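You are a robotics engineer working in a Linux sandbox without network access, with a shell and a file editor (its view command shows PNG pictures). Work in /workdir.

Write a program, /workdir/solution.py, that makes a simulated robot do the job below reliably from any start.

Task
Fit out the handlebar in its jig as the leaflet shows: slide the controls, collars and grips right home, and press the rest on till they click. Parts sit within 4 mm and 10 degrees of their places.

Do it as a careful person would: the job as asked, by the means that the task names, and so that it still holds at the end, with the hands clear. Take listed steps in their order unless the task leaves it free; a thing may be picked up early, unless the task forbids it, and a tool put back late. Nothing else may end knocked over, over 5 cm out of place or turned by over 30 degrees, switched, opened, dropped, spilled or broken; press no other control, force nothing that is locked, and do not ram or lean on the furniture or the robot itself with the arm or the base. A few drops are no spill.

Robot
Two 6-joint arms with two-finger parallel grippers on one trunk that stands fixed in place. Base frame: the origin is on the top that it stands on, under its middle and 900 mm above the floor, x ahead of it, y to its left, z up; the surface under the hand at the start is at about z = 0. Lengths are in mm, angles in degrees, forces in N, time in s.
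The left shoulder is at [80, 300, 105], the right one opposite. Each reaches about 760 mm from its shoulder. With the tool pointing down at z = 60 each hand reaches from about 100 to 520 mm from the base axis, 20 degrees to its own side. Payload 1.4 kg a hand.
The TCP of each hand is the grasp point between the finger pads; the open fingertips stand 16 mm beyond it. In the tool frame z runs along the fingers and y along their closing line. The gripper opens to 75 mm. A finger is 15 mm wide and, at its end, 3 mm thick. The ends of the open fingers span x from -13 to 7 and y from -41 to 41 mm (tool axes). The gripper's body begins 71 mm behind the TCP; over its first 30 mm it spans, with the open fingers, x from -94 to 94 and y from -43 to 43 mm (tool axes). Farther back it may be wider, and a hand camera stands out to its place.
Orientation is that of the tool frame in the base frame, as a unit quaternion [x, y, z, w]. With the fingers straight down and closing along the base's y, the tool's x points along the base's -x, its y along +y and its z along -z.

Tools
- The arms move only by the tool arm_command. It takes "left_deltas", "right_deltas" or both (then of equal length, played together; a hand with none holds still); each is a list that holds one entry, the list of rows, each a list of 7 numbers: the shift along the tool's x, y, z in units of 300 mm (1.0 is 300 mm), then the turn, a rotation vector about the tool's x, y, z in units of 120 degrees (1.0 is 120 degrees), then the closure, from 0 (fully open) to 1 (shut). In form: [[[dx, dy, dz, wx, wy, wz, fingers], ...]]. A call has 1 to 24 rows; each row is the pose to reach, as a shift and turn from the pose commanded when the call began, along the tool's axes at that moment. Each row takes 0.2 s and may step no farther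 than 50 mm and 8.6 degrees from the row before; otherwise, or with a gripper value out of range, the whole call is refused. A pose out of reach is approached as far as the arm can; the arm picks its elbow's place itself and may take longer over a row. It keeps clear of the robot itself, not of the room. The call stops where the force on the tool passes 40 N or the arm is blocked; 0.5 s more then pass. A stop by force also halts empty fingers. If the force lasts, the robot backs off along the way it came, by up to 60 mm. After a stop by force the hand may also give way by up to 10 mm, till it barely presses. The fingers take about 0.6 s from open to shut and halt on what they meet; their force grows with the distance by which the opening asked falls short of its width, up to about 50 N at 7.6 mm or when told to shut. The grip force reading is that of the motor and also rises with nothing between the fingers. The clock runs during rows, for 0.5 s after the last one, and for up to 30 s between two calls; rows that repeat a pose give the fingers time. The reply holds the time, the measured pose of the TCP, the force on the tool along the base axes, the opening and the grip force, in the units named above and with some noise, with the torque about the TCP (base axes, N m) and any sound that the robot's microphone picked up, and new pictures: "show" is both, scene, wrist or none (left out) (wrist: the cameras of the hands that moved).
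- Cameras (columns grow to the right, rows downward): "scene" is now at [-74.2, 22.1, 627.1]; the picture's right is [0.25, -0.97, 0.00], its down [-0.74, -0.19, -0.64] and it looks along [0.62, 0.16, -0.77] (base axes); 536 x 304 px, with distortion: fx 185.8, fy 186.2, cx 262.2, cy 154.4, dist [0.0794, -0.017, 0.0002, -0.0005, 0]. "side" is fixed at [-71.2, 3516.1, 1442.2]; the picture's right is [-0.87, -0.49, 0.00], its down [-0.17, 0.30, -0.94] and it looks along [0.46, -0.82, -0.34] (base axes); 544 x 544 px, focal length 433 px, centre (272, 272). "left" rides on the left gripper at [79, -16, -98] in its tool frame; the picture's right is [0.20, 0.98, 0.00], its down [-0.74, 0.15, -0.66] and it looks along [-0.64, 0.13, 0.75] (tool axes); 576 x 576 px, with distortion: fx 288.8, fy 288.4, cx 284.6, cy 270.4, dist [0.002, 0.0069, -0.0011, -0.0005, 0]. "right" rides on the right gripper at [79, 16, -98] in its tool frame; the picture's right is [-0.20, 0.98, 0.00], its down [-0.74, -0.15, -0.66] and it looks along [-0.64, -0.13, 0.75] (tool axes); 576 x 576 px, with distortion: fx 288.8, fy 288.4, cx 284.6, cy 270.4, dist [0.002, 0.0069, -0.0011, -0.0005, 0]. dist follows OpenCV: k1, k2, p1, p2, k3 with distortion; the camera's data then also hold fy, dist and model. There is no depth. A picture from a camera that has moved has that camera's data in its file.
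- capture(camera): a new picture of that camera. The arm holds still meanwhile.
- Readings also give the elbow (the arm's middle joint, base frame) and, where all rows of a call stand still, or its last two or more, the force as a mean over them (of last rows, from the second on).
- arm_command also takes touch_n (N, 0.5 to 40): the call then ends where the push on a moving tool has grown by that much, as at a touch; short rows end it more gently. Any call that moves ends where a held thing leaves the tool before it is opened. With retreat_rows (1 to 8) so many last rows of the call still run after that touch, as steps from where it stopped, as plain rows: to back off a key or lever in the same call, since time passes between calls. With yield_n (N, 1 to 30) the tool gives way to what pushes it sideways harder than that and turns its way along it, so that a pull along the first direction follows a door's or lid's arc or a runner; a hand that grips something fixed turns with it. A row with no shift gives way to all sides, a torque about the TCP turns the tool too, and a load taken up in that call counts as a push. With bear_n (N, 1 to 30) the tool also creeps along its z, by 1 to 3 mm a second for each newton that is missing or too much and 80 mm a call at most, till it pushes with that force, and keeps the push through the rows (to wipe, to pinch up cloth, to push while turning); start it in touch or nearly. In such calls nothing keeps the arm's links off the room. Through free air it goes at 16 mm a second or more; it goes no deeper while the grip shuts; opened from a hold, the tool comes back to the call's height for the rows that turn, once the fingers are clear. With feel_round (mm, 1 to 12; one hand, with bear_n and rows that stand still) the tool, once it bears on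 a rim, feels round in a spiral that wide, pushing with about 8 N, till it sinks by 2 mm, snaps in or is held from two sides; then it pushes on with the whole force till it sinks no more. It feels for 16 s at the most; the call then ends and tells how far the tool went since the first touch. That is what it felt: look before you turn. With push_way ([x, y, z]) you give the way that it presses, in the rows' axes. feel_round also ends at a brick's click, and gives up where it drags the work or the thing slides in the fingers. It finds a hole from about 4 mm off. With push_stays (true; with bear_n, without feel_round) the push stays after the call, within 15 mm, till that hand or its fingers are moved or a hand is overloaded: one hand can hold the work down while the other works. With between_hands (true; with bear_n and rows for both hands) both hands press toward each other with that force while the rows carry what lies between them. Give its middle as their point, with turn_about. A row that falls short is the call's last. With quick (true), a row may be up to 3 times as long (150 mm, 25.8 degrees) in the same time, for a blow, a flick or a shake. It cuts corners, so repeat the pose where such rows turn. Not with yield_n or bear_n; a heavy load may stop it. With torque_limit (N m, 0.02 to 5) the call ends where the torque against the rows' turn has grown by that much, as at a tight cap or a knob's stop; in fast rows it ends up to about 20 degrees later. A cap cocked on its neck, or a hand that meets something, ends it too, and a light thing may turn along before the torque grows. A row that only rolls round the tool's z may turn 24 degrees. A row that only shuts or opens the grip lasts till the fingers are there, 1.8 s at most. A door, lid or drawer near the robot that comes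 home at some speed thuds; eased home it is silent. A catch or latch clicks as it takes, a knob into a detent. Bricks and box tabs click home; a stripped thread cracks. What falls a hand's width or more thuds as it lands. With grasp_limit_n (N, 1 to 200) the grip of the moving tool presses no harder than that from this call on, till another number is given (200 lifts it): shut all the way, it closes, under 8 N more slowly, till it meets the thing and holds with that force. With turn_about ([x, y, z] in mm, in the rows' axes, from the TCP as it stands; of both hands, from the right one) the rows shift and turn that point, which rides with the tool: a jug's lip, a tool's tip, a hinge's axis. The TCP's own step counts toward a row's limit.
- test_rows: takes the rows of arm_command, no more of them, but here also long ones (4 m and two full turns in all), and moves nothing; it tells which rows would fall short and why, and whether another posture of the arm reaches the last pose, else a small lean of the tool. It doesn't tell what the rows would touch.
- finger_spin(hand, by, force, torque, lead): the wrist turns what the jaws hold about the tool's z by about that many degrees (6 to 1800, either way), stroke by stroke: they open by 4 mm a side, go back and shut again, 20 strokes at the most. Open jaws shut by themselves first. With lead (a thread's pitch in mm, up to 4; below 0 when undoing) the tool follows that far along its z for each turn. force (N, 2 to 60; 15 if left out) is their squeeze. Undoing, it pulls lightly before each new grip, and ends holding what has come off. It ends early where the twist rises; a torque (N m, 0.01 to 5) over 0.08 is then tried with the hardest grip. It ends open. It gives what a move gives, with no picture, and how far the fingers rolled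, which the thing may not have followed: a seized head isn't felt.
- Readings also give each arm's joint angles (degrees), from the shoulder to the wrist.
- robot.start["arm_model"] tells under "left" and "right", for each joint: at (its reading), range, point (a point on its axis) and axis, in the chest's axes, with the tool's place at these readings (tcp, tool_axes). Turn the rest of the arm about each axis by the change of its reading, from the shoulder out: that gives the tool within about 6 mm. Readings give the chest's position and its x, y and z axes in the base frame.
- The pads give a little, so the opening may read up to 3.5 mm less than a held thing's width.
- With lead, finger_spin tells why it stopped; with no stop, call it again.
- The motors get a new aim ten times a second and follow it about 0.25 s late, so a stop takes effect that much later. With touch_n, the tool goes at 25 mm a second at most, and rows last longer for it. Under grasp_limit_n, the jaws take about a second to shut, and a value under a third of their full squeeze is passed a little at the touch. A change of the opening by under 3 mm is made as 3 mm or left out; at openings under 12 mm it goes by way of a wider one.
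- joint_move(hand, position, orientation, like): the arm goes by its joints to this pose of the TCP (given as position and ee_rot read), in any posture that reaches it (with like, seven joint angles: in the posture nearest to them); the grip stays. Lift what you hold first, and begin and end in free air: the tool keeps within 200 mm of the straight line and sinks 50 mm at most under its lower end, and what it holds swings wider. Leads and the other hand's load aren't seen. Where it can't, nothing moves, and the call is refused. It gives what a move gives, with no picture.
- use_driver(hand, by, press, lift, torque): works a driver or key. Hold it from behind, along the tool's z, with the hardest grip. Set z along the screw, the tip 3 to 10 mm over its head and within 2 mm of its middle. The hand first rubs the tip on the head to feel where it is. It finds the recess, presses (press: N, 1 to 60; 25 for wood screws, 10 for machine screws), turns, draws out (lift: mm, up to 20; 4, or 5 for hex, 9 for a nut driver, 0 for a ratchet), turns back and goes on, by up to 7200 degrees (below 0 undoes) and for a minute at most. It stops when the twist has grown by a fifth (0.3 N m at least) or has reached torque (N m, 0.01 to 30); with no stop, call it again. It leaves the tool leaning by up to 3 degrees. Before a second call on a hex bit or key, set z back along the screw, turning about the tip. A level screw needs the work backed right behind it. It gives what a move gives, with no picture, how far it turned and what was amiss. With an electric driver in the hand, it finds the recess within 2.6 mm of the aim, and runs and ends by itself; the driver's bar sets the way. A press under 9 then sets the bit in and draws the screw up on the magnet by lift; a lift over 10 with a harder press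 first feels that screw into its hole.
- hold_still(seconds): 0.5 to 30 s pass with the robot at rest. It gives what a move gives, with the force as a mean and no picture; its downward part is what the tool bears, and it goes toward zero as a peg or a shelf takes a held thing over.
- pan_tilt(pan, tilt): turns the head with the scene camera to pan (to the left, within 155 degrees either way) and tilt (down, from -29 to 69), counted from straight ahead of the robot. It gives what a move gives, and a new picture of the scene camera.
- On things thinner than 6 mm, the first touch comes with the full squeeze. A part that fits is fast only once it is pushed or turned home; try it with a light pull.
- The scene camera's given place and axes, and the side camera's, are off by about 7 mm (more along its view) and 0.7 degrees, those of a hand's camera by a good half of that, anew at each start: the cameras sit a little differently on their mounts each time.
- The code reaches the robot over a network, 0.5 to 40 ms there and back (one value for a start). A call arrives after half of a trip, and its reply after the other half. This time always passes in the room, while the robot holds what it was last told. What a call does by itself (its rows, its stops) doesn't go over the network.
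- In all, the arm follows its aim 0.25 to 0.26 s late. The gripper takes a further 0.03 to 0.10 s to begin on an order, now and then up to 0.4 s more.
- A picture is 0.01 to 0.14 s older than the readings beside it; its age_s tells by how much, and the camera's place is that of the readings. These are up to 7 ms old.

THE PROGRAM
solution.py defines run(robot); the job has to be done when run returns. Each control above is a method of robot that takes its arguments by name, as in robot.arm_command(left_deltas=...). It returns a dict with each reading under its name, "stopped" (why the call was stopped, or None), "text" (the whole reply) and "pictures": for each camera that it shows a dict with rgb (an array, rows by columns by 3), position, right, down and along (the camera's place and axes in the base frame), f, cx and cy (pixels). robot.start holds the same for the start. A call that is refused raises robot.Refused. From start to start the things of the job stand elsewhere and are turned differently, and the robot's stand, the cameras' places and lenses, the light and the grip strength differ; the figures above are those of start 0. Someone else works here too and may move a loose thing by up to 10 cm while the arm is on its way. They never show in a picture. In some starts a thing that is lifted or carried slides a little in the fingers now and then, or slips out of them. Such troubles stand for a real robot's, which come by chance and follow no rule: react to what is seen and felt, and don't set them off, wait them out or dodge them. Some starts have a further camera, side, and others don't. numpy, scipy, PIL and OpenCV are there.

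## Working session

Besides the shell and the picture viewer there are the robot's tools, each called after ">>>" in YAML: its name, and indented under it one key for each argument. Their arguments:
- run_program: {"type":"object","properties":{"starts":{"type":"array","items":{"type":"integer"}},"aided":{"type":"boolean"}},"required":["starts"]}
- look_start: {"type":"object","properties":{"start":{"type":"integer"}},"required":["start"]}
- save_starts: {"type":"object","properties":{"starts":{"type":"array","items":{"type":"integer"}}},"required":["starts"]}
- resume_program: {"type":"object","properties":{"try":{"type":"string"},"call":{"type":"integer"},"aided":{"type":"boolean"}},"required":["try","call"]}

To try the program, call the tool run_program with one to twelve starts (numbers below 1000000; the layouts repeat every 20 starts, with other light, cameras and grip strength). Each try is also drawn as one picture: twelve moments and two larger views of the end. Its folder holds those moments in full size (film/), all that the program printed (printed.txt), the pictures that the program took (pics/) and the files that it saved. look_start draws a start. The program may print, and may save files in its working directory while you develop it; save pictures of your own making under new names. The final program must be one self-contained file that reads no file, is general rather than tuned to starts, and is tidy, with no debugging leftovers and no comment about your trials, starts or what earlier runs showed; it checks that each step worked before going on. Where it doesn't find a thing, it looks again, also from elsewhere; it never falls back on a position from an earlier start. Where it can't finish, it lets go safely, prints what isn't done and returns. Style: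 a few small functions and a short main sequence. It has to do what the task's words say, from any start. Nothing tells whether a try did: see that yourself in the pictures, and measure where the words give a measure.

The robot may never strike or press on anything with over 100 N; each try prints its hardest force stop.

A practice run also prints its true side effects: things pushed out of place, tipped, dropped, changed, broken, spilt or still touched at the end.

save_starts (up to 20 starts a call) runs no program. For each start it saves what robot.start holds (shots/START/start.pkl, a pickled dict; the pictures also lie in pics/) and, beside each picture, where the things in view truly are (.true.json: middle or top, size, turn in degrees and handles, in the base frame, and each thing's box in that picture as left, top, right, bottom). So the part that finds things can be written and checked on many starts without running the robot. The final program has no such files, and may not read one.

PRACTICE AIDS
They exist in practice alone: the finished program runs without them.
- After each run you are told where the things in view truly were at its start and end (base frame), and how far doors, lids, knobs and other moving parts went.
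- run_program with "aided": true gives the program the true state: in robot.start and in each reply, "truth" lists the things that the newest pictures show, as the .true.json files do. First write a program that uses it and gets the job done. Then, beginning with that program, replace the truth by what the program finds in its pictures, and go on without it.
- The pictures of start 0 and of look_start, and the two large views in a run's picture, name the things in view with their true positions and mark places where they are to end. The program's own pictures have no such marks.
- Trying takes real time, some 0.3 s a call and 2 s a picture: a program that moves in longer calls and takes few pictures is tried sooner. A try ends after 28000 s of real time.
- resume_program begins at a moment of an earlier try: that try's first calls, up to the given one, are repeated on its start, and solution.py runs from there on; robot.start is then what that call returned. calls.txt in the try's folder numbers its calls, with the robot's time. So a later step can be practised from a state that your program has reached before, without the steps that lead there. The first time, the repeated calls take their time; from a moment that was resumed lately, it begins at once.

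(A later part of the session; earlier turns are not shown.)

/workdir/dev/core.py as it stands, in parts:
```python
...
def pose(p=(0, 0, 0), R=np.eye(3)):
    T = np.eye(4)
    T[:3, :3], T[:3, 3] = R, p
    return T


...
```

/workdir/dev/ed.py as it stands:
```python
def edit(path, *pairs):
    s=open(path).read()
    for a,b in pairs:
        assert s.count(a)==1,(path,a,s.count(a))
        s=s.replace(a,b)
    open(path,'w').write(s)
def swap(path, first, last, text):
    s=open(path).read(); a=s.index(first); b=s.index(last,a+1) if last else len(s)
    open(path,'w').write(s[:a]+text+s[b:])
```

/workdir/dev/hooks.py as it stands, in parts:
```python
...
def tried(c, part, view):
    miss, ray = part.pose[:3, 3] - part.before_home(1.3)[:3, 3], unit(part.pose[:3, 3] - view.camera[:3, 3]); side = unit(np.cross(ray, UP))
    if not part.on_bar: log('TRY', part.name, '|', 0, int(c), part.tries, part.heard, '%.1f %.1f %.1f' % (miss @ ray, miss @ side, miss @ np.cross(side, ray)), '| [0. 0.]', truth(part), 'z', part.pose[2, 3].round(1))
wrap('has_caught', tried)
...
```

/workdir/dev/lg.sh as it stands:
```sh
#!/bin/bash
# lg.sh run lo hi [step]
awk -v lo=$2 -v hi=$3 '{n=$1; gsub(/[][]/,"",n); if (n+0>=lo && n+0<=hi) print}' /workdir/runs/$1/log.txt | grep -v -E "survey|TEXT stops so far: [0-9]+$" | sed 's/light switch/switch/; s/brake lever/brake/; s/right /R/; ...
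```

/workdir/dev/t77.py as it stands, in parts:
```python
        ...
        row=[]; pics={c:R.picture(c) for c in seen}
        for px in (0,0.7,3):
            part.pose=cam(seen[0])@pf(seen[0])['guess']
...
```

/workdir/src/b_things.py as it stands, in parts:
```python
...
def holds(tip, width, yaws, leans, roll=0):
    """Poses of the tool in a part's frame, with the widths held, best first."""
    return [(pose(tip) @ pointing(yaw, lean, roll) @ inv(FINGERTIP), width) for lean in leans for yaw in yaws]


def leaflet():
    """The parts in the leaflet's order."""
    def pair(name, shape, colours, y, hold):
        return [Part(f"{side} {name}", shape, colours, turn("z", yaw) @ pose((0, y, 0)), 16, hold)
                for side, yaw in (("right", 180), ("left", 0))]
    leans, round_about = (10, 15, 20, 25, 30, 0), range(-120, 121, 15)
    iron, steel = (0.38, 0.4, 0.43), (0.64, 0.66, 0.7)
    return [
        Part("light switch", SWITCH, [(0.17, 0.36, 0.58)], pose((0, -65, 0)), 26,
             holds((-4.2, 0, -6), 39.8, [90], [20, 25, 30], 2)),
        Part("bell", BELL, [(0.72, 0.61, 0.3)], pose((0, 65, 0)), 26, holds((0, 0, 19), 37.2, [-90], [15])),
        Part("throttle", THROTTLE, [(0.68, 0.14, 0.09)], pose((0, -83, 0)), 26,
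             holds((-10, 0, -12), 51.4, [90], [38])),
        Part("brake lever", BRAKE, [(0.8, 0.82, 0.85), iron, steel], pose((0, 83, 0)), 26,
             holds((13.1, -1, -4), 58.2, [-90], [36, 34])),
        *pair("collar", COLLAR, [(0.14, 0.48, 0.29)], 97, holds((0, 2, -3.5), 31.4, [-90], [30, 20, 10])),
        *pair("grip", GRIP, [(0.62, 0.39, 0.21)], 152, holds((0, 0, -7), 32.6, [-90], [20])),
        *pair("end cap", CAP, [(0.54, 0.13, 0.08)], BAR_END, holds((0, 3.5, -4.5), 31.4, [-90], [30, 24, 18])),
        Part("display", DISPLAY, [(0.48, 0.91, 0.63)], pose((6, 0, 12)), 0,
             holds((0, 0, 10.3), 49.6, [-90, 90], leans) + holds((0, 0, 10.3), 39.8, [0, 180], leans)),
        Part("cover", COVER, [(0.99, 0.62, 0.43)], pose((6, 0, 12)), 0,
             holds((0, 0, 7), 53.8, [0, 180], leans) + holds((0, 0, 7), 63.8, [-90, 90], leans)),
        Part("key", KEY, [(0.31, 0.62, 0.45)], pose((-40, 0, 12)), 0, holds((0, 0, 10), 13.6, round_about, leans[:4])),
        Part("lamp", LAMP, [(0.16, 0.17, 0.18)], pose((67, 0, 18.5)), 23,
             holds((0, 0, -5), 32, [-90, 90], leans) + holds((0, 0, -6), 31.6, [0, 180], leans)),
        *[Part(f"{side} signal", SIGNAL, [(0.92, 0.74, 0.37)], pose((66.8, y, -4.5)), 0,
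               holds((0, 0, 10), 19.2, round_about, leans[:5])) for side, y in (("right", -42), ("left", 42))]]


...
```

```bash
cd /workdir; export OMP_NUM_THREADS=1 OPENBLAS_NUM_THREADS=1; python dev/t31.py 020 | cut -c1-200 | head -24; python dev/t31.py 017 | grep -E "grip" | cut -c1-200; W=175 dev/lg.sh 020_start67 0 9999 | awk '/PLAN Rgrip/{on=1} /PLAN Lgrip/{on=0} on' | grep -v "TEXT joint F" | sed 's/| \[0. 0.\]//' | head -48
```

```text
light switch  tries 1 1 1 1 1 1 1 1 1 2 1 1    d -0.6  1.3 -0.3 sd  0.5  0.7  0.6 | pick -0.6  1.2  0.4 sd  0.9  1.6  0.5 
bell          tries 1 1 1 1 1 1 1 1 1 1 1 1    d -0.4 -0.6 -1.1 sd  0.4  0.5  0.4 | pick  0.2  0.1 -0.2 sd  0.5  0.5  0.3 
throttle      tries 1 1 1 1 1 1 1 1 1 1 1 1    d -0.9 -0.3 -0.1 sd  0.8  1.2  0.4 | pick -0.7 -1.0 -0.2 sd  2.0  1.7  0.9 
brake lever   tries 1 1 1 1 1 1 1 1 1 1 1 1    d -1.1  0.5  0.9 sd  0.9  0.9  0.4 | pick -1.4  0.6  0.2 sd  1.1  0.9  0.7 
right collar  tries 1 1 1 1 1 1 1 1 1 1 1 1    d -0.4 -0.5  0.9 sd  0.8  0.9  0.7 | pick -0.3  2.5  0.8 sd  1.1  1.0  0.7 
left collar   tries 1 1 1 1 1 1 1 1 1 1 1 1    d -1.0  0.6  0.4 sd  1.0  0.9  0.5 | pick -0.5 -0.9 -0.4 sd  0.9  0.7  0.4 
right grip    tries 1 1 1 1 1 1 1 7 1 1 1 1    d -0.1 -0.8  0.5 sd  0.7  0.4  0.8 | pick -0.3  0.6 -0.3 sd  1.6  1.5  0.8 29.6 29.8 29.2 29.4 29.7 29.8 30.1 29.7 30.4 30.4 29.9 30.6
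left grip     tries 16 1 1 1 1 1 1 1 1 1 1 1   d -1.4  1.3  1.0 sd  0.6  0.7  0.6 | pick -1.1 -0.1  0.0 sd  0.9  1.0  0.5 29.6 30.2 30.0 30.0 29.7 30.0 30.1 30.0 29.4 29.7 30.6 30.0
right end cap tries 1 1 1 1 1 1 2 1 1 1        d -0.4 -1.1  0.3 sd  0.4  0.7  0.6 | pick -0.4 -1.0 -0.1 sd  0.9  1.1  0.3 
left end cap  tries 1 1 1 1 1 1 1 1 1 1        d -0.2  0.8  0.2 sd  0.5  0.6  1.2 | pick -1.1  0.0  0.2 sd  0.8  0.4  0.3 
display       tries 1 1 1 1 1 1 1 1 1 1        d -0.1  0.8  0.1 sd  0.3  0.3  0.3 | pick  0.0  2.2  1.4 sd  0.7  1.4  0.7 
cover         tries 1 1 1 1 1 1 1 2 2 2        d -0.5  0.3  0.6 sd  0.3  0.4  0.2 | pick -2.6  1.0  0.1 sd  1.2  0.7  0.5 
key           tries 1 1 4 1 1 1 3 2 1 2        d -2.5  0.3  2.2 sd  0.6  0.5  0.7 | pick -4.0  0.1  0.9 sd  1.2  0.9  0.2 
lamp          tries 1 1 1 1 1 1 1 1 1 1        d  0.8  0.7  0.2 sd  0.4  0.8  0.5 | pick  2.2 -1.7  0.0 sd  1.0  1.5  0.7 
right signal  tries 1 1 1 4 1 1 40 1 1 1       d -0.1 -0.2  0.2 sd  0.3  1.8  0.9 | pick -0.9 -0.3  0.7 sd  0.7  0.9  0.2 
left signal   tries 1 1 1 2 1 1 1 1 1          d -0.1  0.8  1.0 sd  0.4  1.1  0.8 | pick  1.0  2.6  0.6 sd  2.4  1.4  0.4 
right grip    tries 1 1 1 1 1 1 1 1 1 1 1      d -0.2 -0.4  1.3 sd  0.7  0.9  0.6 | pick  0.5  0.5 -0.8 sd  1.2  1.8  0.8 30.4 30.4 30.4 30.7 30.4 30.5 30.4 30.7 30.5 30.2 30.7
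left grip     tries 1 1 1 1 1 1 1 1 1 7 1      d -1.4  0.1  0.6 sd  0.8  0.5  0.8 | pick -1.3  0.0 -0.4 sd  1.0  1.0  0.5 30.2 30.6 30.4 30.7 30.6 30.5 30.4 30.7 30.2 30.5 30.4
[203] PLAN Rgrip right t 429.1 lean 20 [90, 90] 32.6 merit 0.56 
[205] seen Rgrip q 91 rel [134.6 -169.3 -65.8 -0.2 0. 0. ] tcp [4.7 2.6 41.7] f [-2.8 -0.5 -0.4] op 48.6 d [-2.6 -2.7 -0.2] -180 t 90
[208] seen Rgrip q 79 rel [134.1 -171.5 -65.4 -0.3 0. -0.2] tcp [-0.8 2.8 9. ] f [-0.5 1. 1.2] op 48.6 d [-2.1 -0.5 -0.6] -180 t 90
[210] seen Rgrip q 77 rel [134.5 -171.6 -65.3 -0.2 -0. -0.4] tcp [1.4 5.1 7.5] f [0.8 -0.4 2.1] op 48.6 d [-2.5 -0.4 -0.7] -180 t 90
[211] TEXT arm_c stopped in row 2 (Rhand): the held thing Lthe tool; the commanded pose is now the measured one F [-1.4, -0.6, -1.0] [0.2, 1.2, 2.2]
[214] held Rgrip q 77 76 rel [133. -171.9 -35.8 -0.3 0.8 -0.1] tcp [0.3 5. 7.5] f [0.3 0.7 -1.7] op 29.7 d [-3. -0.1 -1.2] -176 t 90
[216] held Rgrip q j56 j60 71 72 rel [-1.8 -123.3 4.1 0.3 -0.1 0.1] tcp [0.3 5.2 7.5] f [2.4 -0.4 1.3] op 29.7 d [-1.2 -1.7 1.9] -5 t 90
[216] >> thread
[218] held Rgrip q j60 j60 73 73 rel [-0.1 -113.5 0.4 -0.3 0.2 -0.1] tcp [0.3 5.1 7.5] f [-0.2 -0.9 0.8] op 29.7 d [-0.9 -1.5 1.6] -31 t 90
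[220] held Rgrip q j59 j60 80 81 rel [2.8 -106.3 0.1 0.5 -0.7 -0.4] tcp [0.4 4.7 7.7] f [0.7 -3.8 0.5] op 29.7 d [-0.8 -1.7 1.9] 10 t 90
[220] >> thread
[222] held Rgrip q j62 j63 78 76 rel [-1.3 -112.2 3.4 0.1 0.2 0.4] tcp [0.4 4.7 7.6] f [-1.5 0.8 -2.5] op 29.7 d [-1.7 0.2 0.6] 5 t 90
[224] held Rgrip q j59 j61 78 75 rel [-0.4 -112.9 3.7 -0. 0.2 -0.1] tcp [0.4 4.7 7.7] f [0.1 1.9 -0.1] op 29.7 d [-1.6 -0.1 0.3] 0 t 90
[229] held Rgrip q j58 j58 84 82 rel [1.3 -107.5 -2.7 8. -0.4 -0.6] tcp [0.5 2.8 8.6] f [0. -3.1 0.2] op 29.7 d [-1.3 -1.5 2.7] 75 t 98
[229] >> thread
[231] held Rgrip q j54 j61 82 81 rel [1.3 -110.3 3.9 0.7 0.1 0.3] tcp [0.5 2.7 8.5] f [-1.6 -1. -1.8] op 29.7 d [-1.3 -0.7 2.1] 18 t 90
[233] held Rgrip q j60 j57 79 79 rel [1.2 -113. 3.4 0.1 0.2 -0.3] tcp [0.5 2.7 8.5] f [1.1 0.6 -0.2] op 29.7 d [-1.2 -1. 1.6] -16 t 90
[238] held Rgrip q j60 j62 80 79 rel [2.9 -107.8 -2. 7.1 -0.5 -0.2] tcp [0.6 0.7 9. ] f [-0.2 -3.5 -1. ] op 29.7 d [-0.9 -0.2 3. ] 70 t 97
[238] >> thread
[240] held Rgrip q 80 79 rel [-2.7 -112.4 2.9 0.4 0.1 -0.1] tcp [0.6 0.8 9. ] f [-2.3 -2.5 -1.9] op 29.7 d [-1.3 2.4 3.1] 13 t 90
[242] held Rgrip q 77 77 rel [-1.4 -111.7 3.4 0.2 0. 0.1] tcp [0.6 0.8 9. ] f [0.2 -0.4 -0.2] op 29.7 d [-1.6 1.7 2.6] -2 t 90
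[247] held Rgrip q 69 68 rel [-0.4 -107.8 1.5 1.3 -0.5 -0.2] tcp [0.6 -0. 9.1] f [0.8 -1.8 1.1] op 29.7 d [-0.6 0.8 3.5] 17 t 91
[247] PRINT Setback: the Rgrip does not go on.
[247] >> recover
[249] held Rgrip q 68 68 rel [0. -109.5 1.9 1. -0.7 -0.2] tcp [0.6 0. 9.2] f [-0.2 0.9 0. ] op 29.7 d [-1. 2.5 3.1] 17 t 91
[252] held Rgrip q 64 67 rel [-0.9 -123.9 0.5 0. -0.3 -0.4] tcp [0.6 0. 9.3] f [-0.5 0. 1.8] op 29.7 d [-2.1 2.9 3.5] -12 t 90
[252] >> thread
[254] held Rgrip q 66 67 rel [2.3 -112.4 3.6 -0.1 0.1 -0. ] tcp [0.6 0. 9.3] f [-1.5 -2.8 -2.5] op 29.7 d [-0.3 2.4 3.4] -16 t 90
[259] held Rgrip q 77 81 rel [1.9 -108.2 1. 2.6 0.2 0.2] tcp [0.6 -1. 9.3] f [-1. -4. -0.8] op 29.7 d [0.1 0.2 3. ] 54 t 92
[259] >> thread
[261] held Rgrip q 82 81 rel [-3.8 -113.7 2.7 2.5 0.1 0.7] tcp [0.7 -2. 10.1] f [0.1 -0.6 -0.3] op 29.7 d [-0.2 3.7 3.3] 8 t 90
[263] held Rgrip q 80 82 rel [-3. -111.8 2.6 0.4 -0.1 0.1] tcp [0.7 -2. 10.4] f [0.7 -0.6 0. ] op 29.7 d [-0. 3.8 3.4] -56 t 88
[268] held Rgrip q 74 76 rel [-3.1 -107.8 3. 0.3 -0. -0.3] tcp [0.6 -2. 10. ] f [0. -3.4 1.4] op 29.7 d [0.1 0.8 4. ] -35 t 89
[268] >> thread
[270] held Rgrip q 73 78 rel [1.4 -112.6 3.4 0.2 -0.1 0.1] tcp [0.7 -2.1 10. ] f [1.4 2.5 -0.7] op 29.7 d [-0.4 4.6 2.6] -24 t 89
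[272] held Rgrip q 72 74 rel [1.2 -112.4 3.7 0.3 0.1 -0. ] tcp [0.7 -2.1 10.1] f [-0.3 0. -0.8] op 29.7 d [-1.2 4.4 2.3] -22 t 89
[274] held Rgrip q 72 75 rel [0.4 -113.1 2.3 0.1 0.2 -0. ] tcp [0.7 -2.1 10.1] f [0.2 1.1 -0.7] op 29.7 d [-0.4 4.1 2.7] -27 t 89
[279] held Rgrip q 82 80 rel [3. -90.2 -3.5 2.1 -0.7 0.3] tcp [0.7 -2.2 10. ] f [-0.2 0.2 -0.3] op 32.1 d [-0. 3.2 2.5] 23 t 91
[279] >> slide
[281] held Rgrip q 80 79 rel [0.9 -34.2 -2.8 1.9 -0.1 0.4] tcp [0.7 -2.2 9.9] f [-1.6 -4. -2. ] op 32.1 d [1.1 3.2 2.8] 27 t 91
[283] held Rgrip q j62 j62 77 76 rel [0.6 0.8 -1. 1. -0.2 -0. ] tcp [0.6 -2.4 9.6] f [-0.2 -5.2 -0.5] op 32.1 d [-0.6 0.2 3. ] -15 t 89
[283] >> let_go
[288] seen Rgrip q j56 j59 88 rel [-0.1 0.4 -0.9 -0.4 -3. 0. ] tcp [-2.2 -4.6 49.6] f [1. 0.6 -2. ] op 42.3 d [0.1 0.6 -0.1] 0 t 90
[289] >> pick
```

```bash
cd /workdir; for s in 46 65 69; do W=175 dev/lg.sh 020_start$s 0 9999 | awk '/PLAN Rgrip/{on=1} /PLAN Lgrip/{on=0} on' | grep -E "held|seen" | cut -c1-150 | sed -n '2,8p'; echo; done
```

```text
[204] seen Rgrip q 82 rel [130.5 -172.7 -64.7 -0.3 -0. -0.3] tcp [-1.1 4.1 7.5] f [-0.4 -0.8 1.1] op 48.6 d [1.5 0.7 -1.3] -180 t 90
[205] TEXT arm_c stopped in row 2 (Rhand): the held thing Lthe tool; the commanded pose is now the measured one F [0.8, 0.3, 0.1] [0.8, 0.9, 1.5]
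[208] held Rgrip q j63 j62 78 77 rel [129.7 -173.4 -34.3 -0.3 0.4 0. ] tcp [-0. 4. 7.3] f [-0.9 -0.6 -1.5] op 29.8 d [0.3 1.4 -0.7] -176 t 90
[210] held Rgrip q j68 75 76 rel [0.1 -126.9 1.4 0.2 -0.2 -0.3] tcp [0. 4.2 7.4] f [2.2 -0.2 1.4] op 29.8 d [-0.1 -0.1 0.6] 55 t 90
[212] held Rgrip q j65 77 77 rel [-0.4 -112.7 -1.9 0. 0.3 -0.1] tcp [0.1 4.2 7.5] f [-2.3 -0.8 -1.5] op 29.8 d [0.4 -0.3 -0.1] 88 t 90
[214] held Rgrip q j63 j63 74 73 rel [-0.7 -112.4 -1.8 -0.1 0.5 -0. ] tcp [0.1 4.2 7.4] f [0.6 -0.3 -0.6] op 29.8 d [0.7 -0.6 -0.2] 58 t 90
[216] held Rgrip q j66 77 76 rel [-0.8 -112.6 -1.6 -0. 0.2 0.1] tcp [0.1 4.2 7.4] f [0.4 0.7 -0.7] op 29.8 d [0.8 0.6 -0.4] 17 t 90

[211] seen Rgrip q 86 rel [133.3 -172.4 -65. -0.2 -0. -0.3] tcp [-1.1 4.3 9.3] f [0. -0.5 1.1] op 48.5 d [-1.3 0.4 -1. ] -180 t 90
[212] TEXT arm_c stopped in row 2 (Rhand): the held thing Lthe tool; the commanded pose is now the measured one F [0.0, -0.3, 0.0] [1.1, 0.2, 0.8]
[215] held Rgrip q 83 82 rel [133.2 -172.4 -33.4 -0.3 0.2 -0.4] tcp [0.1 4.3 8.9] f [0.3 0.8 -2.2] op 29.8 d [-1.2 0.4 -1.6] -177 t 90
[217] held Rgrip q j70 81 80 rel [2.4 -125.3 2. 0.1 -0.4 0.4] tcp [0. 4.4 9. ] f [2.9 -0.7 -0.2] op 29.8 d [-0.4 0.3 0. ] 15 t 90
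[219] held Rgrip q j65 80 79 rel [-0.4 -112.6 0.1 0.1 -0.2 0.3] tcp [0. 4.4 9. ] f [0.8 -0.8 1.2] op 29.8 d [-0.6 -0.4 -0.1] 17 t 90
[221] held Rgrip q j67 78 78 rel [-0.9 -112.1 -1.5 -0. 0.2 0.4] tcp [0.1 4.4 9. ] f [0.1 0.4 -0.7] op 29.8 d [-1.1 0.1 0.5] -47 t 90
[223] held Rgrip q j67 80 80 rel [-0.9 -112.4 -1.1 -0.1 0.1 0. ] tcp [0.1 4.4 9. ] f [-0.7 0.4 -1.8] op 29.8 d [-1.1 0.4 0.1] -33 t 90

[200] seen Rgrip q 80 rel [132.9 -170.9 -66.5 -0.2 -0. 0. ] tcp [-1.2 3.5 8.3] f [0.2 -0.7 1.3] op 48.6 d [-0.9 -1.1 0.5] -180 t 90
[203] held Rgrip q 79 80 rel [132.6 -172.3 -38.2 -0.3 0.7 -0.4] tcp [-0.1 3.6 8.3] f [0. -0.4 -1.8] op 30.4 d [-1.6 0.3 -0.8] -172 t 90
[205] held Rgrip q j64 j66 79 78 rel [-2.9 -125.5 3.2 0.3 -0.4 0.2] tcp [-0.1 3.7 8.4] f [1.9 -0.8 1.5] op 30.4 d [0.9 -0.5 0.8] 19 t 90
[207] held Rgrip q j63 j65 79 79 rel [-2.3 -112.8 -1.1 -0.2 -0. -0. ] tcp [-0.1 3.8 8.4] f [-2. -2.4 -1.8] op 30.4 d [1.3 -1.2 1.1] -23 t 90
[209] held Rgrip q j64 j66 78 78 rel [-1.5 -113.7 -1.9 -0.3 0.2 0.3] tcp [-0.1 3.8 8.4] f [0.1 0.2 -1.4] op 30.4 d [1.5 0.7 -0.1] -29 t 90
[211] held Rgrip q j64 j63 78 79 rel [-0.4 -113.1 -0.5 -0.2 -0.1 0.1] tcp [-0.1 3.8 8.4] f [0.7 0.1 -0.5] op 30.4 d [1.4 0.1 0.5] -1 t 90
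[213] held Rgrip q j62 j64 78 77 rel [0.9 -95.8 0. 1.3 -0. 0.3] tcp [-0.1 3.6 8.3] f [0. 0.5 -0.1] op 32.2 d [2.1 0.8 -0. ] 75 t 92
```

```bash
cd /workdir; python dev/rp.py /tmp/a.png 2.6 3 020_start65:211:185,120,385,400 :219 020_start67:272 >/dev/null; python dev/rp.py /tmp/b.png 2.6 3 -f 020_start65:211:185,120,385,400 :219 020_start67:272; python -c "
import cv2,numpy as np
cv2.imwrite('/tmp/c.png',np.vstack([cv2.imread('/tmp/a.png'),cv2.imread('/tmp/b.png')]))"
```

```text
(no output)
```

View /tmp/c.png

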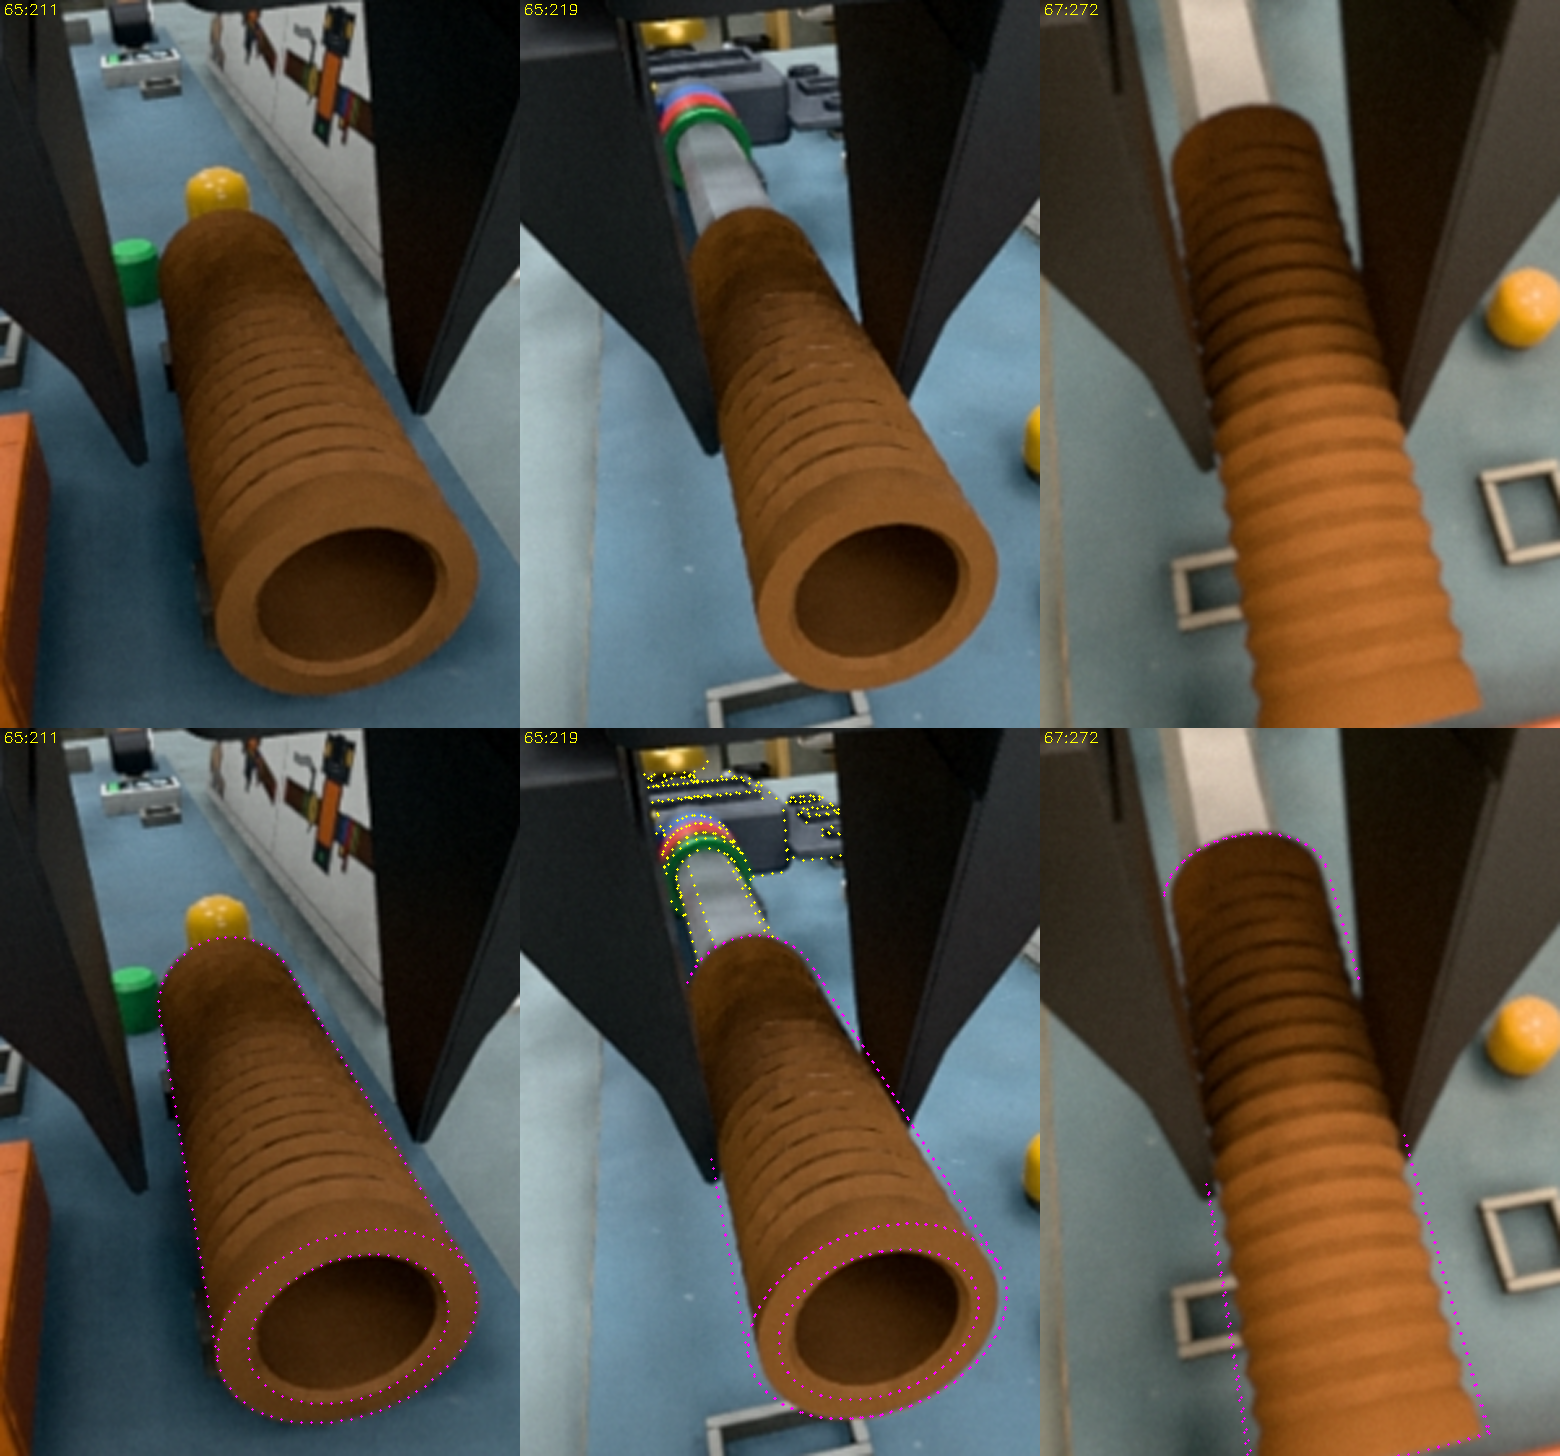

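```bash
cd /workdir; W=175 dev/lg.sh 020_start39 0 9999 | awk '/PLAN Lgrip/{on=1} on' | grep -v "TEXT joint F" > /tmp/g39.txt; head -14 /tmp/g39.txt; echo ...; grep -n ">> slide" /tmp/g39.txt | head; awk '/>> slide/{c++} c>=1' /tmp/g39.txt | head -12; grep -B3 -m1 ">> slide" /tmp/g39.txt; for d in runs/0{17,20}_start*; do grep -B1 ">> slide" $d/log.txt | grep grip | sed 's/.*rel \[ *[^ ]* *\([^ ]*\).* op \([^ ]*\).*/\1:\2/' | tr '\n' ' '; done
```

```text
[235] PLAN Lgrip left t 496.5 lean 20 [-89, -90] 32.6 merit 0.58 
[237] seen Lgrip q 78 rel [132.8 135.7 -66.2 -0. 0. -0.2] tcp [-1.4 -2.7 34.9] f [-2.9 -1.4 -0.5] op 48.6 d [-0.8 0.3 1.2] 180 t 90
[240] seen Lgrip q 72 rel [133.3 136.9 -65.8 -0. -0. -0.2] tcp [1.5 0.5 3.6] f [-0.2 -0.5 1.8] op 48.6 d [-1.3 -0.9 0.8] 180 t 90
[242] seen Lgrip q 70 rel [133.1 136.9 -65.7 0.1 -0. -0.2] tcp [1. 3.3 6. ] f [-0.1 -0.5 -0.8] op 48.6 d [-1.1 -0.9 0.7] 180 t 90
[244] seen Lgrip q 70 rel [133.2 136.2 -65.5 -0. -0. -0.3] tcp [0.9 3.7 4. ] f [0.5 -0.3 -0.1] op 48.6 d [-1.2 -0.2 0.5] 180 t 90
[245] TEXT arm_c stopped in row 2 (Lhand): the held thing left the tool; the commanded pose is now the measured one F [0.8, -1.1, -0.8] [-0.4, 0.1, -1.0]
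[248] held Lgrip q 78 79 rel [130.8 140.4 -33. 0.3 0.5 0.4] tcp [-0. 4. 4.5] f [-0.1 -0.3 -2. ] op 29.6 d [-0.8 -0.4 0. ] 16 t 90
[250] held Lgrip q j57 j56 73 72 rel [-1. 128.2 2.2 0.3 -0.3 0.3] tcp [0. 4.1 4.6] f [1.5 -0.1 0.5] op 29.6 d [-2. -0.2 0.8] -175 t 90
[250] >> thread
[252] held Lgrip q j54 j55 76 72 rel [-0.9 116.7 0.2 0.4 0. 1. ] tcp [-0.1 4.2 4.7] f [2.3 2.2 0.7] op 29.6 d [-2.1 2.3 1.8] -153 t 90
[254] held Lgrip q j47 j49 73 73 rel [-0.5 104.2 0.9 0.1 -0.1 1.1] tcp [-0.1 4.1 4.8] f [1. 2.7 -0.4] op 29.6 d [-1.5 1.8 2.1] -172 t 90
[254] >> thread
[256] held Lgrip q j53 j52 74 75 rel [-1.9 114.5 3.9 0. 0.2 0.1] tcp [-0.1 4. 4.8] f [-2.1 -0.6 -2.2] op 29.6 d [-1.1 0.5 1.1] 179 t 90
[258] held Lgrip q j51 j52 77 77 rel [-2. 115.3 4.5 0.3 0. 0.3] tcp [-0.1 4. 4.7] f [0.2 1. -0.2] op 29.6 d [-1. 0.7 1.5] -163 t 90
...
79:[394] >> slide
[394] >> slide
[396] held Lgrip q 68 67 rel [1.6 78.6 -2.1 -1.1 0.1 -0. ] tcp [-0.6 -13. 6.1] f [-1.2 2.6 -0.5] op 32.3 d [-1.6 -2.6 1.1] 170 t 91
[398] held Lgrip q 64 62 rel [-1.8 43.3 4. 0.9 1.6 -0.1] tcp [-0.6 -12.8 6.3] f [0.3 23.3 -0.3] op 32.3 d [-1.2 -1.3 2. ] -153 t 89
[400] held Lgrip q j18 j20 65 69 rel [-5.8 8.9 2.8 0.4 2.4 0.8] tcp [-0.6 -12.8 6.5] f [-0.5 14.5 -1.7] op 32.3 d [-0.2 -0.9 2.2] -155 t 89
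[402] held Lgrip q j28 j14 65 68 rel [-6.2 8.1 1.8 0.1 2. 0.8] tcp [-0.6 -12.9 6.5] f [0.7 16. 0.7] op 32.3 d [0.2 -0.1 3.2] -159 t 89
[404] held Lgrip q j26 j22 69 68 rel [-6.3 7. 2.1 0.2 2.4 0.7] tcp [-0.7 -12.8 6.4] f [-0.8 18.1 -0.2] op 32.3 d [0.3 -0. 2.9] -158 t 89
[406] held Lgrip q j25 j20 63 71 rel [-6.6 6.3 1.7 0.3 2.5 0.7] tcp [-0.7 -12.7 6.4] f [-0.6 19.4 0.9] op 32.3 d [0.6 0.7 3.3] -159 t 89
[406] SETBACK in slide the Lgrip sticks on the bar
[406] PRINT Setback: the Lgrip sticks on the bar.
[406] >> recover
[408] held Lgrip q j14 j13 64 68 rel [-6.1 10.1 3.7 1.1 3. 0.8] tcp [-0.7 -12.8 6.4] f [0.7 6.3 -2.1] op 32.3 d [0.1 -3.1 0.3] -159 t 89
[410] SETBACK in recover the hand met something on its way
[387] >> thread
[389] held Lgrip q 62 71 rel [-0.8 112.8 2.7 -0.4 -0.5 -0.1] tcp [-0.5 -12.9 6. ] f [1. -1.7 1. ] op 29.6 d [-2.2 -3.8 1.3] 173 t 90
[394] held Lgrip q 65 69 rel [0.5 96.6 -2.8 -0.2 -0.2 0. ] tcp [-0.4 -13. 6.1] f [-0.3 1.1 0.3] op 32.3 d [-1.5 -3.6 1.8] -173 t 90
[394] >> slide
-95.7:32.1 96.4:32.1 -96.5:32.1 94.5:32.1 -95.4:32.3 96.9:31.9 -96.2:32.2 95.9:32.2 -96.8:32.1 96.8:32.1 -95.2:32.0 96.5:32.2 -95.:32.2 94.6:32.2 -95.8:32.2 95.9:32.2 -95.7:32.2 97.6:32.2 -96.3:32.2 97.6:32.2 -0.1:32.2 -96.6:32.2 97.:32.2 -93.8:32.3 96.6:32.3 -94.8:32.2 94.1:32.2 -93.8:32.2 95.5:32.2 -94.1:32.2 94.7:32.2 -93.6:32.2 95.8:32.2 -93.4:32.0 94.6:32.2 -93.:32.2 93.6:32.2 -90.2:32.1 97.3:32.1 -94.7:32.1 95.3:32.0 -95.8:32.2 95.:32.2 -92.9:32.2 94.1:32.2 -94.4:32.1 95.5:32.1 
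```

```bash
cd /workdir; export OMP_NUM_THREADS=1 OPENBLAS_NUM_THREADS=1; cp -r src dev/src_v6
python - <<'E'
exec(open('/workdir/dev/ed.py').read())
edit('/workdir/src/b_things.py',
 ('pose((0, y, 0)), 16, hold)','pose((0, y, 0)), 16.6, hold)'),
 ('pose((6, 0, 12)), 0,\n             holds((0, 0, 10.3)','pose((6, 0, 12)), 0.4,\n             holds((0, 0, 10.3)'),
 ('pose((6, 0, 12)), 0,\n             holds((0, 0, 7)','pose((6, 0, 12)), 1,\n             holds((0, 0, 7)'),
 ('pose((-40, 0, 12)), 0, holds','pose((-40, 0, 12)), 1.7, holds'),
 ('pose((67, 0, 18.5)), 23,','pose((67, 0, 18.5)), 24,'),
 ('pose((66.8, y, -4.5)), 0,','pose((66.8, y, -4.5)), 1.2,'),
 ('pose((0, 83, 0)), 26,','pose((0, 83, 0)), 26.8,'))
E
./mk.sh full; sed -i 's/for px in (0,0.7,3)/for px in (0,0.3,0.7)/' dev/t77.py; python dev/t77.py 020 key,signal,lamp,display,cover & python dev/t77.py 020 collar,grip,cap,brake > /tmp/o19.txt; wait; cat /tmp/o19.txt
```

```text
display 10 mean [ 0.9  0.4 -0.7 31.2] sd [0.7 0.8 1.3 0.9]
cover 10 mean [ 1.2  1.1  1.1 34.7] sd [0.2 0.2 0.4 4.1]
key 10 mean [ 1.1  0.9  0.6 31.2] sd [0.6 0.6 0.6 1.1]
lamp 10 mean [ 0.7  0.7  0.6 39. ] sd [0.9 1.2 1.5 4.7]
right signal 10 mean [ 0.4  0.2 -0.2 38.2] sd [1.4 1.4 1.3 9.1]
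left signal 9 mean [ 1.3  1.2  0.7 28.7] sd [1.4 1.4 1.5 5.2]
brake lever 12 mean [ 2.  2.  2. 32.] sd [0.9 0.8 0.8 2.1]
right collar 12 mean [-0.3 -0.7 -1.4 33.7] sd [0.8 0.8 1.  1.3]
left collar 12 mean [ 0.6  0.6  0.5 25.8] sd [0.7 0.7 0.8 4.1]
right grip 12 mean [ 0.4  0.6  0.9 32.9] sd [0.8 0.8 1.3 1.3]
left grip 12 mean [ 0.5  0.7  1.  32. ] sd [0.8 0.9 1.1 0.8]
right end cap 10 mean [ 1.5  1.4  1.2 23.4] sd [1.  0.9 0.8 1.1]
left end cap 10 mean [ 0.6  0.3 -0.2 34.1] sd [0.7 0.6 0.4 0.6]
```

```bash
cd /workdir; diff -r src dev/src_v6; cat dev/ed.py
```

```text
diff -r src/b_things.py dev/src_v6/b_things.py
148c148
<         return [Part(f"{side} {name}", shape, colours, turn("z", yaw) @ pose((0, y, 0)), 16.6, hold)
---
>         return [Part(f"{side} {name}", shape, colours, turn("z", yaw) @ pose((0, y, 0)), 16, hold)
158c158
<         Part("brake lever", BRAKE, [(0.8, 0.82, 0.85), iron, steel], pose((0, 83, 0)), 26.8,
---
>         Part("brake lever", BRAKE, [(0.8, 0.82, 0.85), iron, steel], pose((0, 83, 0)), 26,
163c163
<         Part("display", DISPLAY, [(0.48, 0.91, 0.63)], pose((6, 0, 12)), 0.4,
---
>         Part("display", DISPLAY, [(0.48, 0.91, 0.63)], pose((6, 0, 12)), 0,
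165c165
<         Part("cover", COVER, [(0.99, 0.62, 0.43)], pose((6, 0, 12)), 1,
---
>         Part("cover", COVER, [(0.99, 0.62, 0.43)], pose((6, 0, 12)), 0,
167,168c167,168
<         Part("key", KEY, [(0.31, 0.62, 0.45)], pose((-40, 0, 12)), 1.7, holds((0, 0, 10), 13.6, round_about, leans[:4])),
<         Part("lamp", LAMP, [(0.16, 0.17, 0.18)], pose((67, 0, 18.5)), 24,
---
>         Part("key", KEY, [(0.31, 0.62, 0.45)], pose((-40, 0, 12)), 0, holds((0, 0, 10), 13.6, round_about, leans[:4])),
>         Part("lamp", LAMP, [(0.16, 0.17, 0.18)], pose((67, 0, 18.5)), 23,
170c170
<         *[Part(f"{side} signal", SIGNAL, [(0.92, 0.74, 0.37)], pose((66.8, y, -4.5)), 1.2,
---
>         *[Part(f"{side} signal", SIGNAL, [(0.92, 0.74, 0.37)], pose((66.8, y, -4.5)), 0,
def edit(path, *pairs):
    s=open(path).read()
    for a,b in pairs:
        assert s.count(a)==1,(path,a,s.count(a))
        s=s.replace(a,b)
    open(path,'w').write(s)
def swap(path, first, last, text):
    s=open(path).read(); a=s.index(first); b=s.index(last,a+1) if last else len(s)
    open(path,'w').write(s[:a]+text+s[b:])
```

```bash
cd /workdir; ls runs/020_start46 runs/020_start46/film | head -40; cat dev/t43.py; python dev/t43.py 020 2>&1 | cut -c1-200 | tail -14; tail -5 runs/020_start46/printed.txt
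```

```text
runs/020_start46:
calls.txt
film
film.png
log.txt
pics
printed.txt
rec.pkl
solution.py

runs/020_start46/film:
00_0s.png
01_35s.png
02_102s.png
03_135s.png
04_191s.png
05_269s.png
06_379s.png
07_528s.png
08_728s.png
09_854s.png
10_998s.png
11_1170s.png
# brake tilt history
import pickle,sys,glob,itertools
for d in sorted(glob.glob(f'/workdir/runs/{sys.argv[1]}_start*/rec.pkl')):
    rec=pickle.load(open(d,'rb'))['rec']; S=[]
    for i,(n,k,r) in enumerate(rec):
        t=[x for x in r.get('truth') or [] if 'brake' in x['name']]
        if t and k.get('show') and t[0]['centre'][2]>80 and t[0]['centre'][1]<208: S.append((i+1,r['time'],t[0]['tilt'],t[0]['centre'],t[0]['foot_top_z']))
    print(d[-10:-8],' '.join('%d:%d°x%d'%(g[0][0],k,len(g)) for k,g in ((k,list(g)) for k,g in itertools.groupby(S,key=lambda s:s[2])))[:260], S[-1][3:] if S else '')
39 145:0°x1 150:8°x8 168:9°x20 219:10°x71 424:11°x3 ([227.0, 148.0, 90.0], [62.0, 118.0])
46 138:1°x1 143:10°x136 ([267.0, 201.0, 86.0], [60.0, 113.0])
47 139:2°x1 144:10°x126 ([268.0, 200.0, 86.0], [60.0, 113.0])
50 143:2°x1 145:3°x3 154:9°x27 225:10°x140 ([267.0, 200.0, 86.0], [60.0, 113.0])
64 142:1°x1 147:10°x23 201:9°x1 206:10°x122 593:11°x1 602:10°x4 ([268.0, 201.0, 86.0], [60.0, 113.0])
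65 149:1°x1 154:10°x131 ([267.0, 201.0, 86.0], [60.0, 113.0])
66 132:1°x1 137:9°x26 203:10°x103 ([268.0, 201.0, 86.0], [60.0, 113.0])
67 139:1°x1 144:10°x348 ([267.0, 202.0, 86.0], [60.0, 113.0])
68 150:1°x1 155:10°x131 ([267.0, 201.0, 86.0], [60.0, 113.0])
69 136:1°x1 141:10°x126 ([268.0, 201.0, 86.0], [60.0, 113.0])
70 142:2°x1 147:9°x30 223:10°x43 ([268.0, 201.0, 87.0], [60.0, 113.0])
71 140:1°x1 145:9°x26 210:10°x116 ([268.0, 201.0, 86.0], [60.0, 113.0])
All parts are fitted.
```

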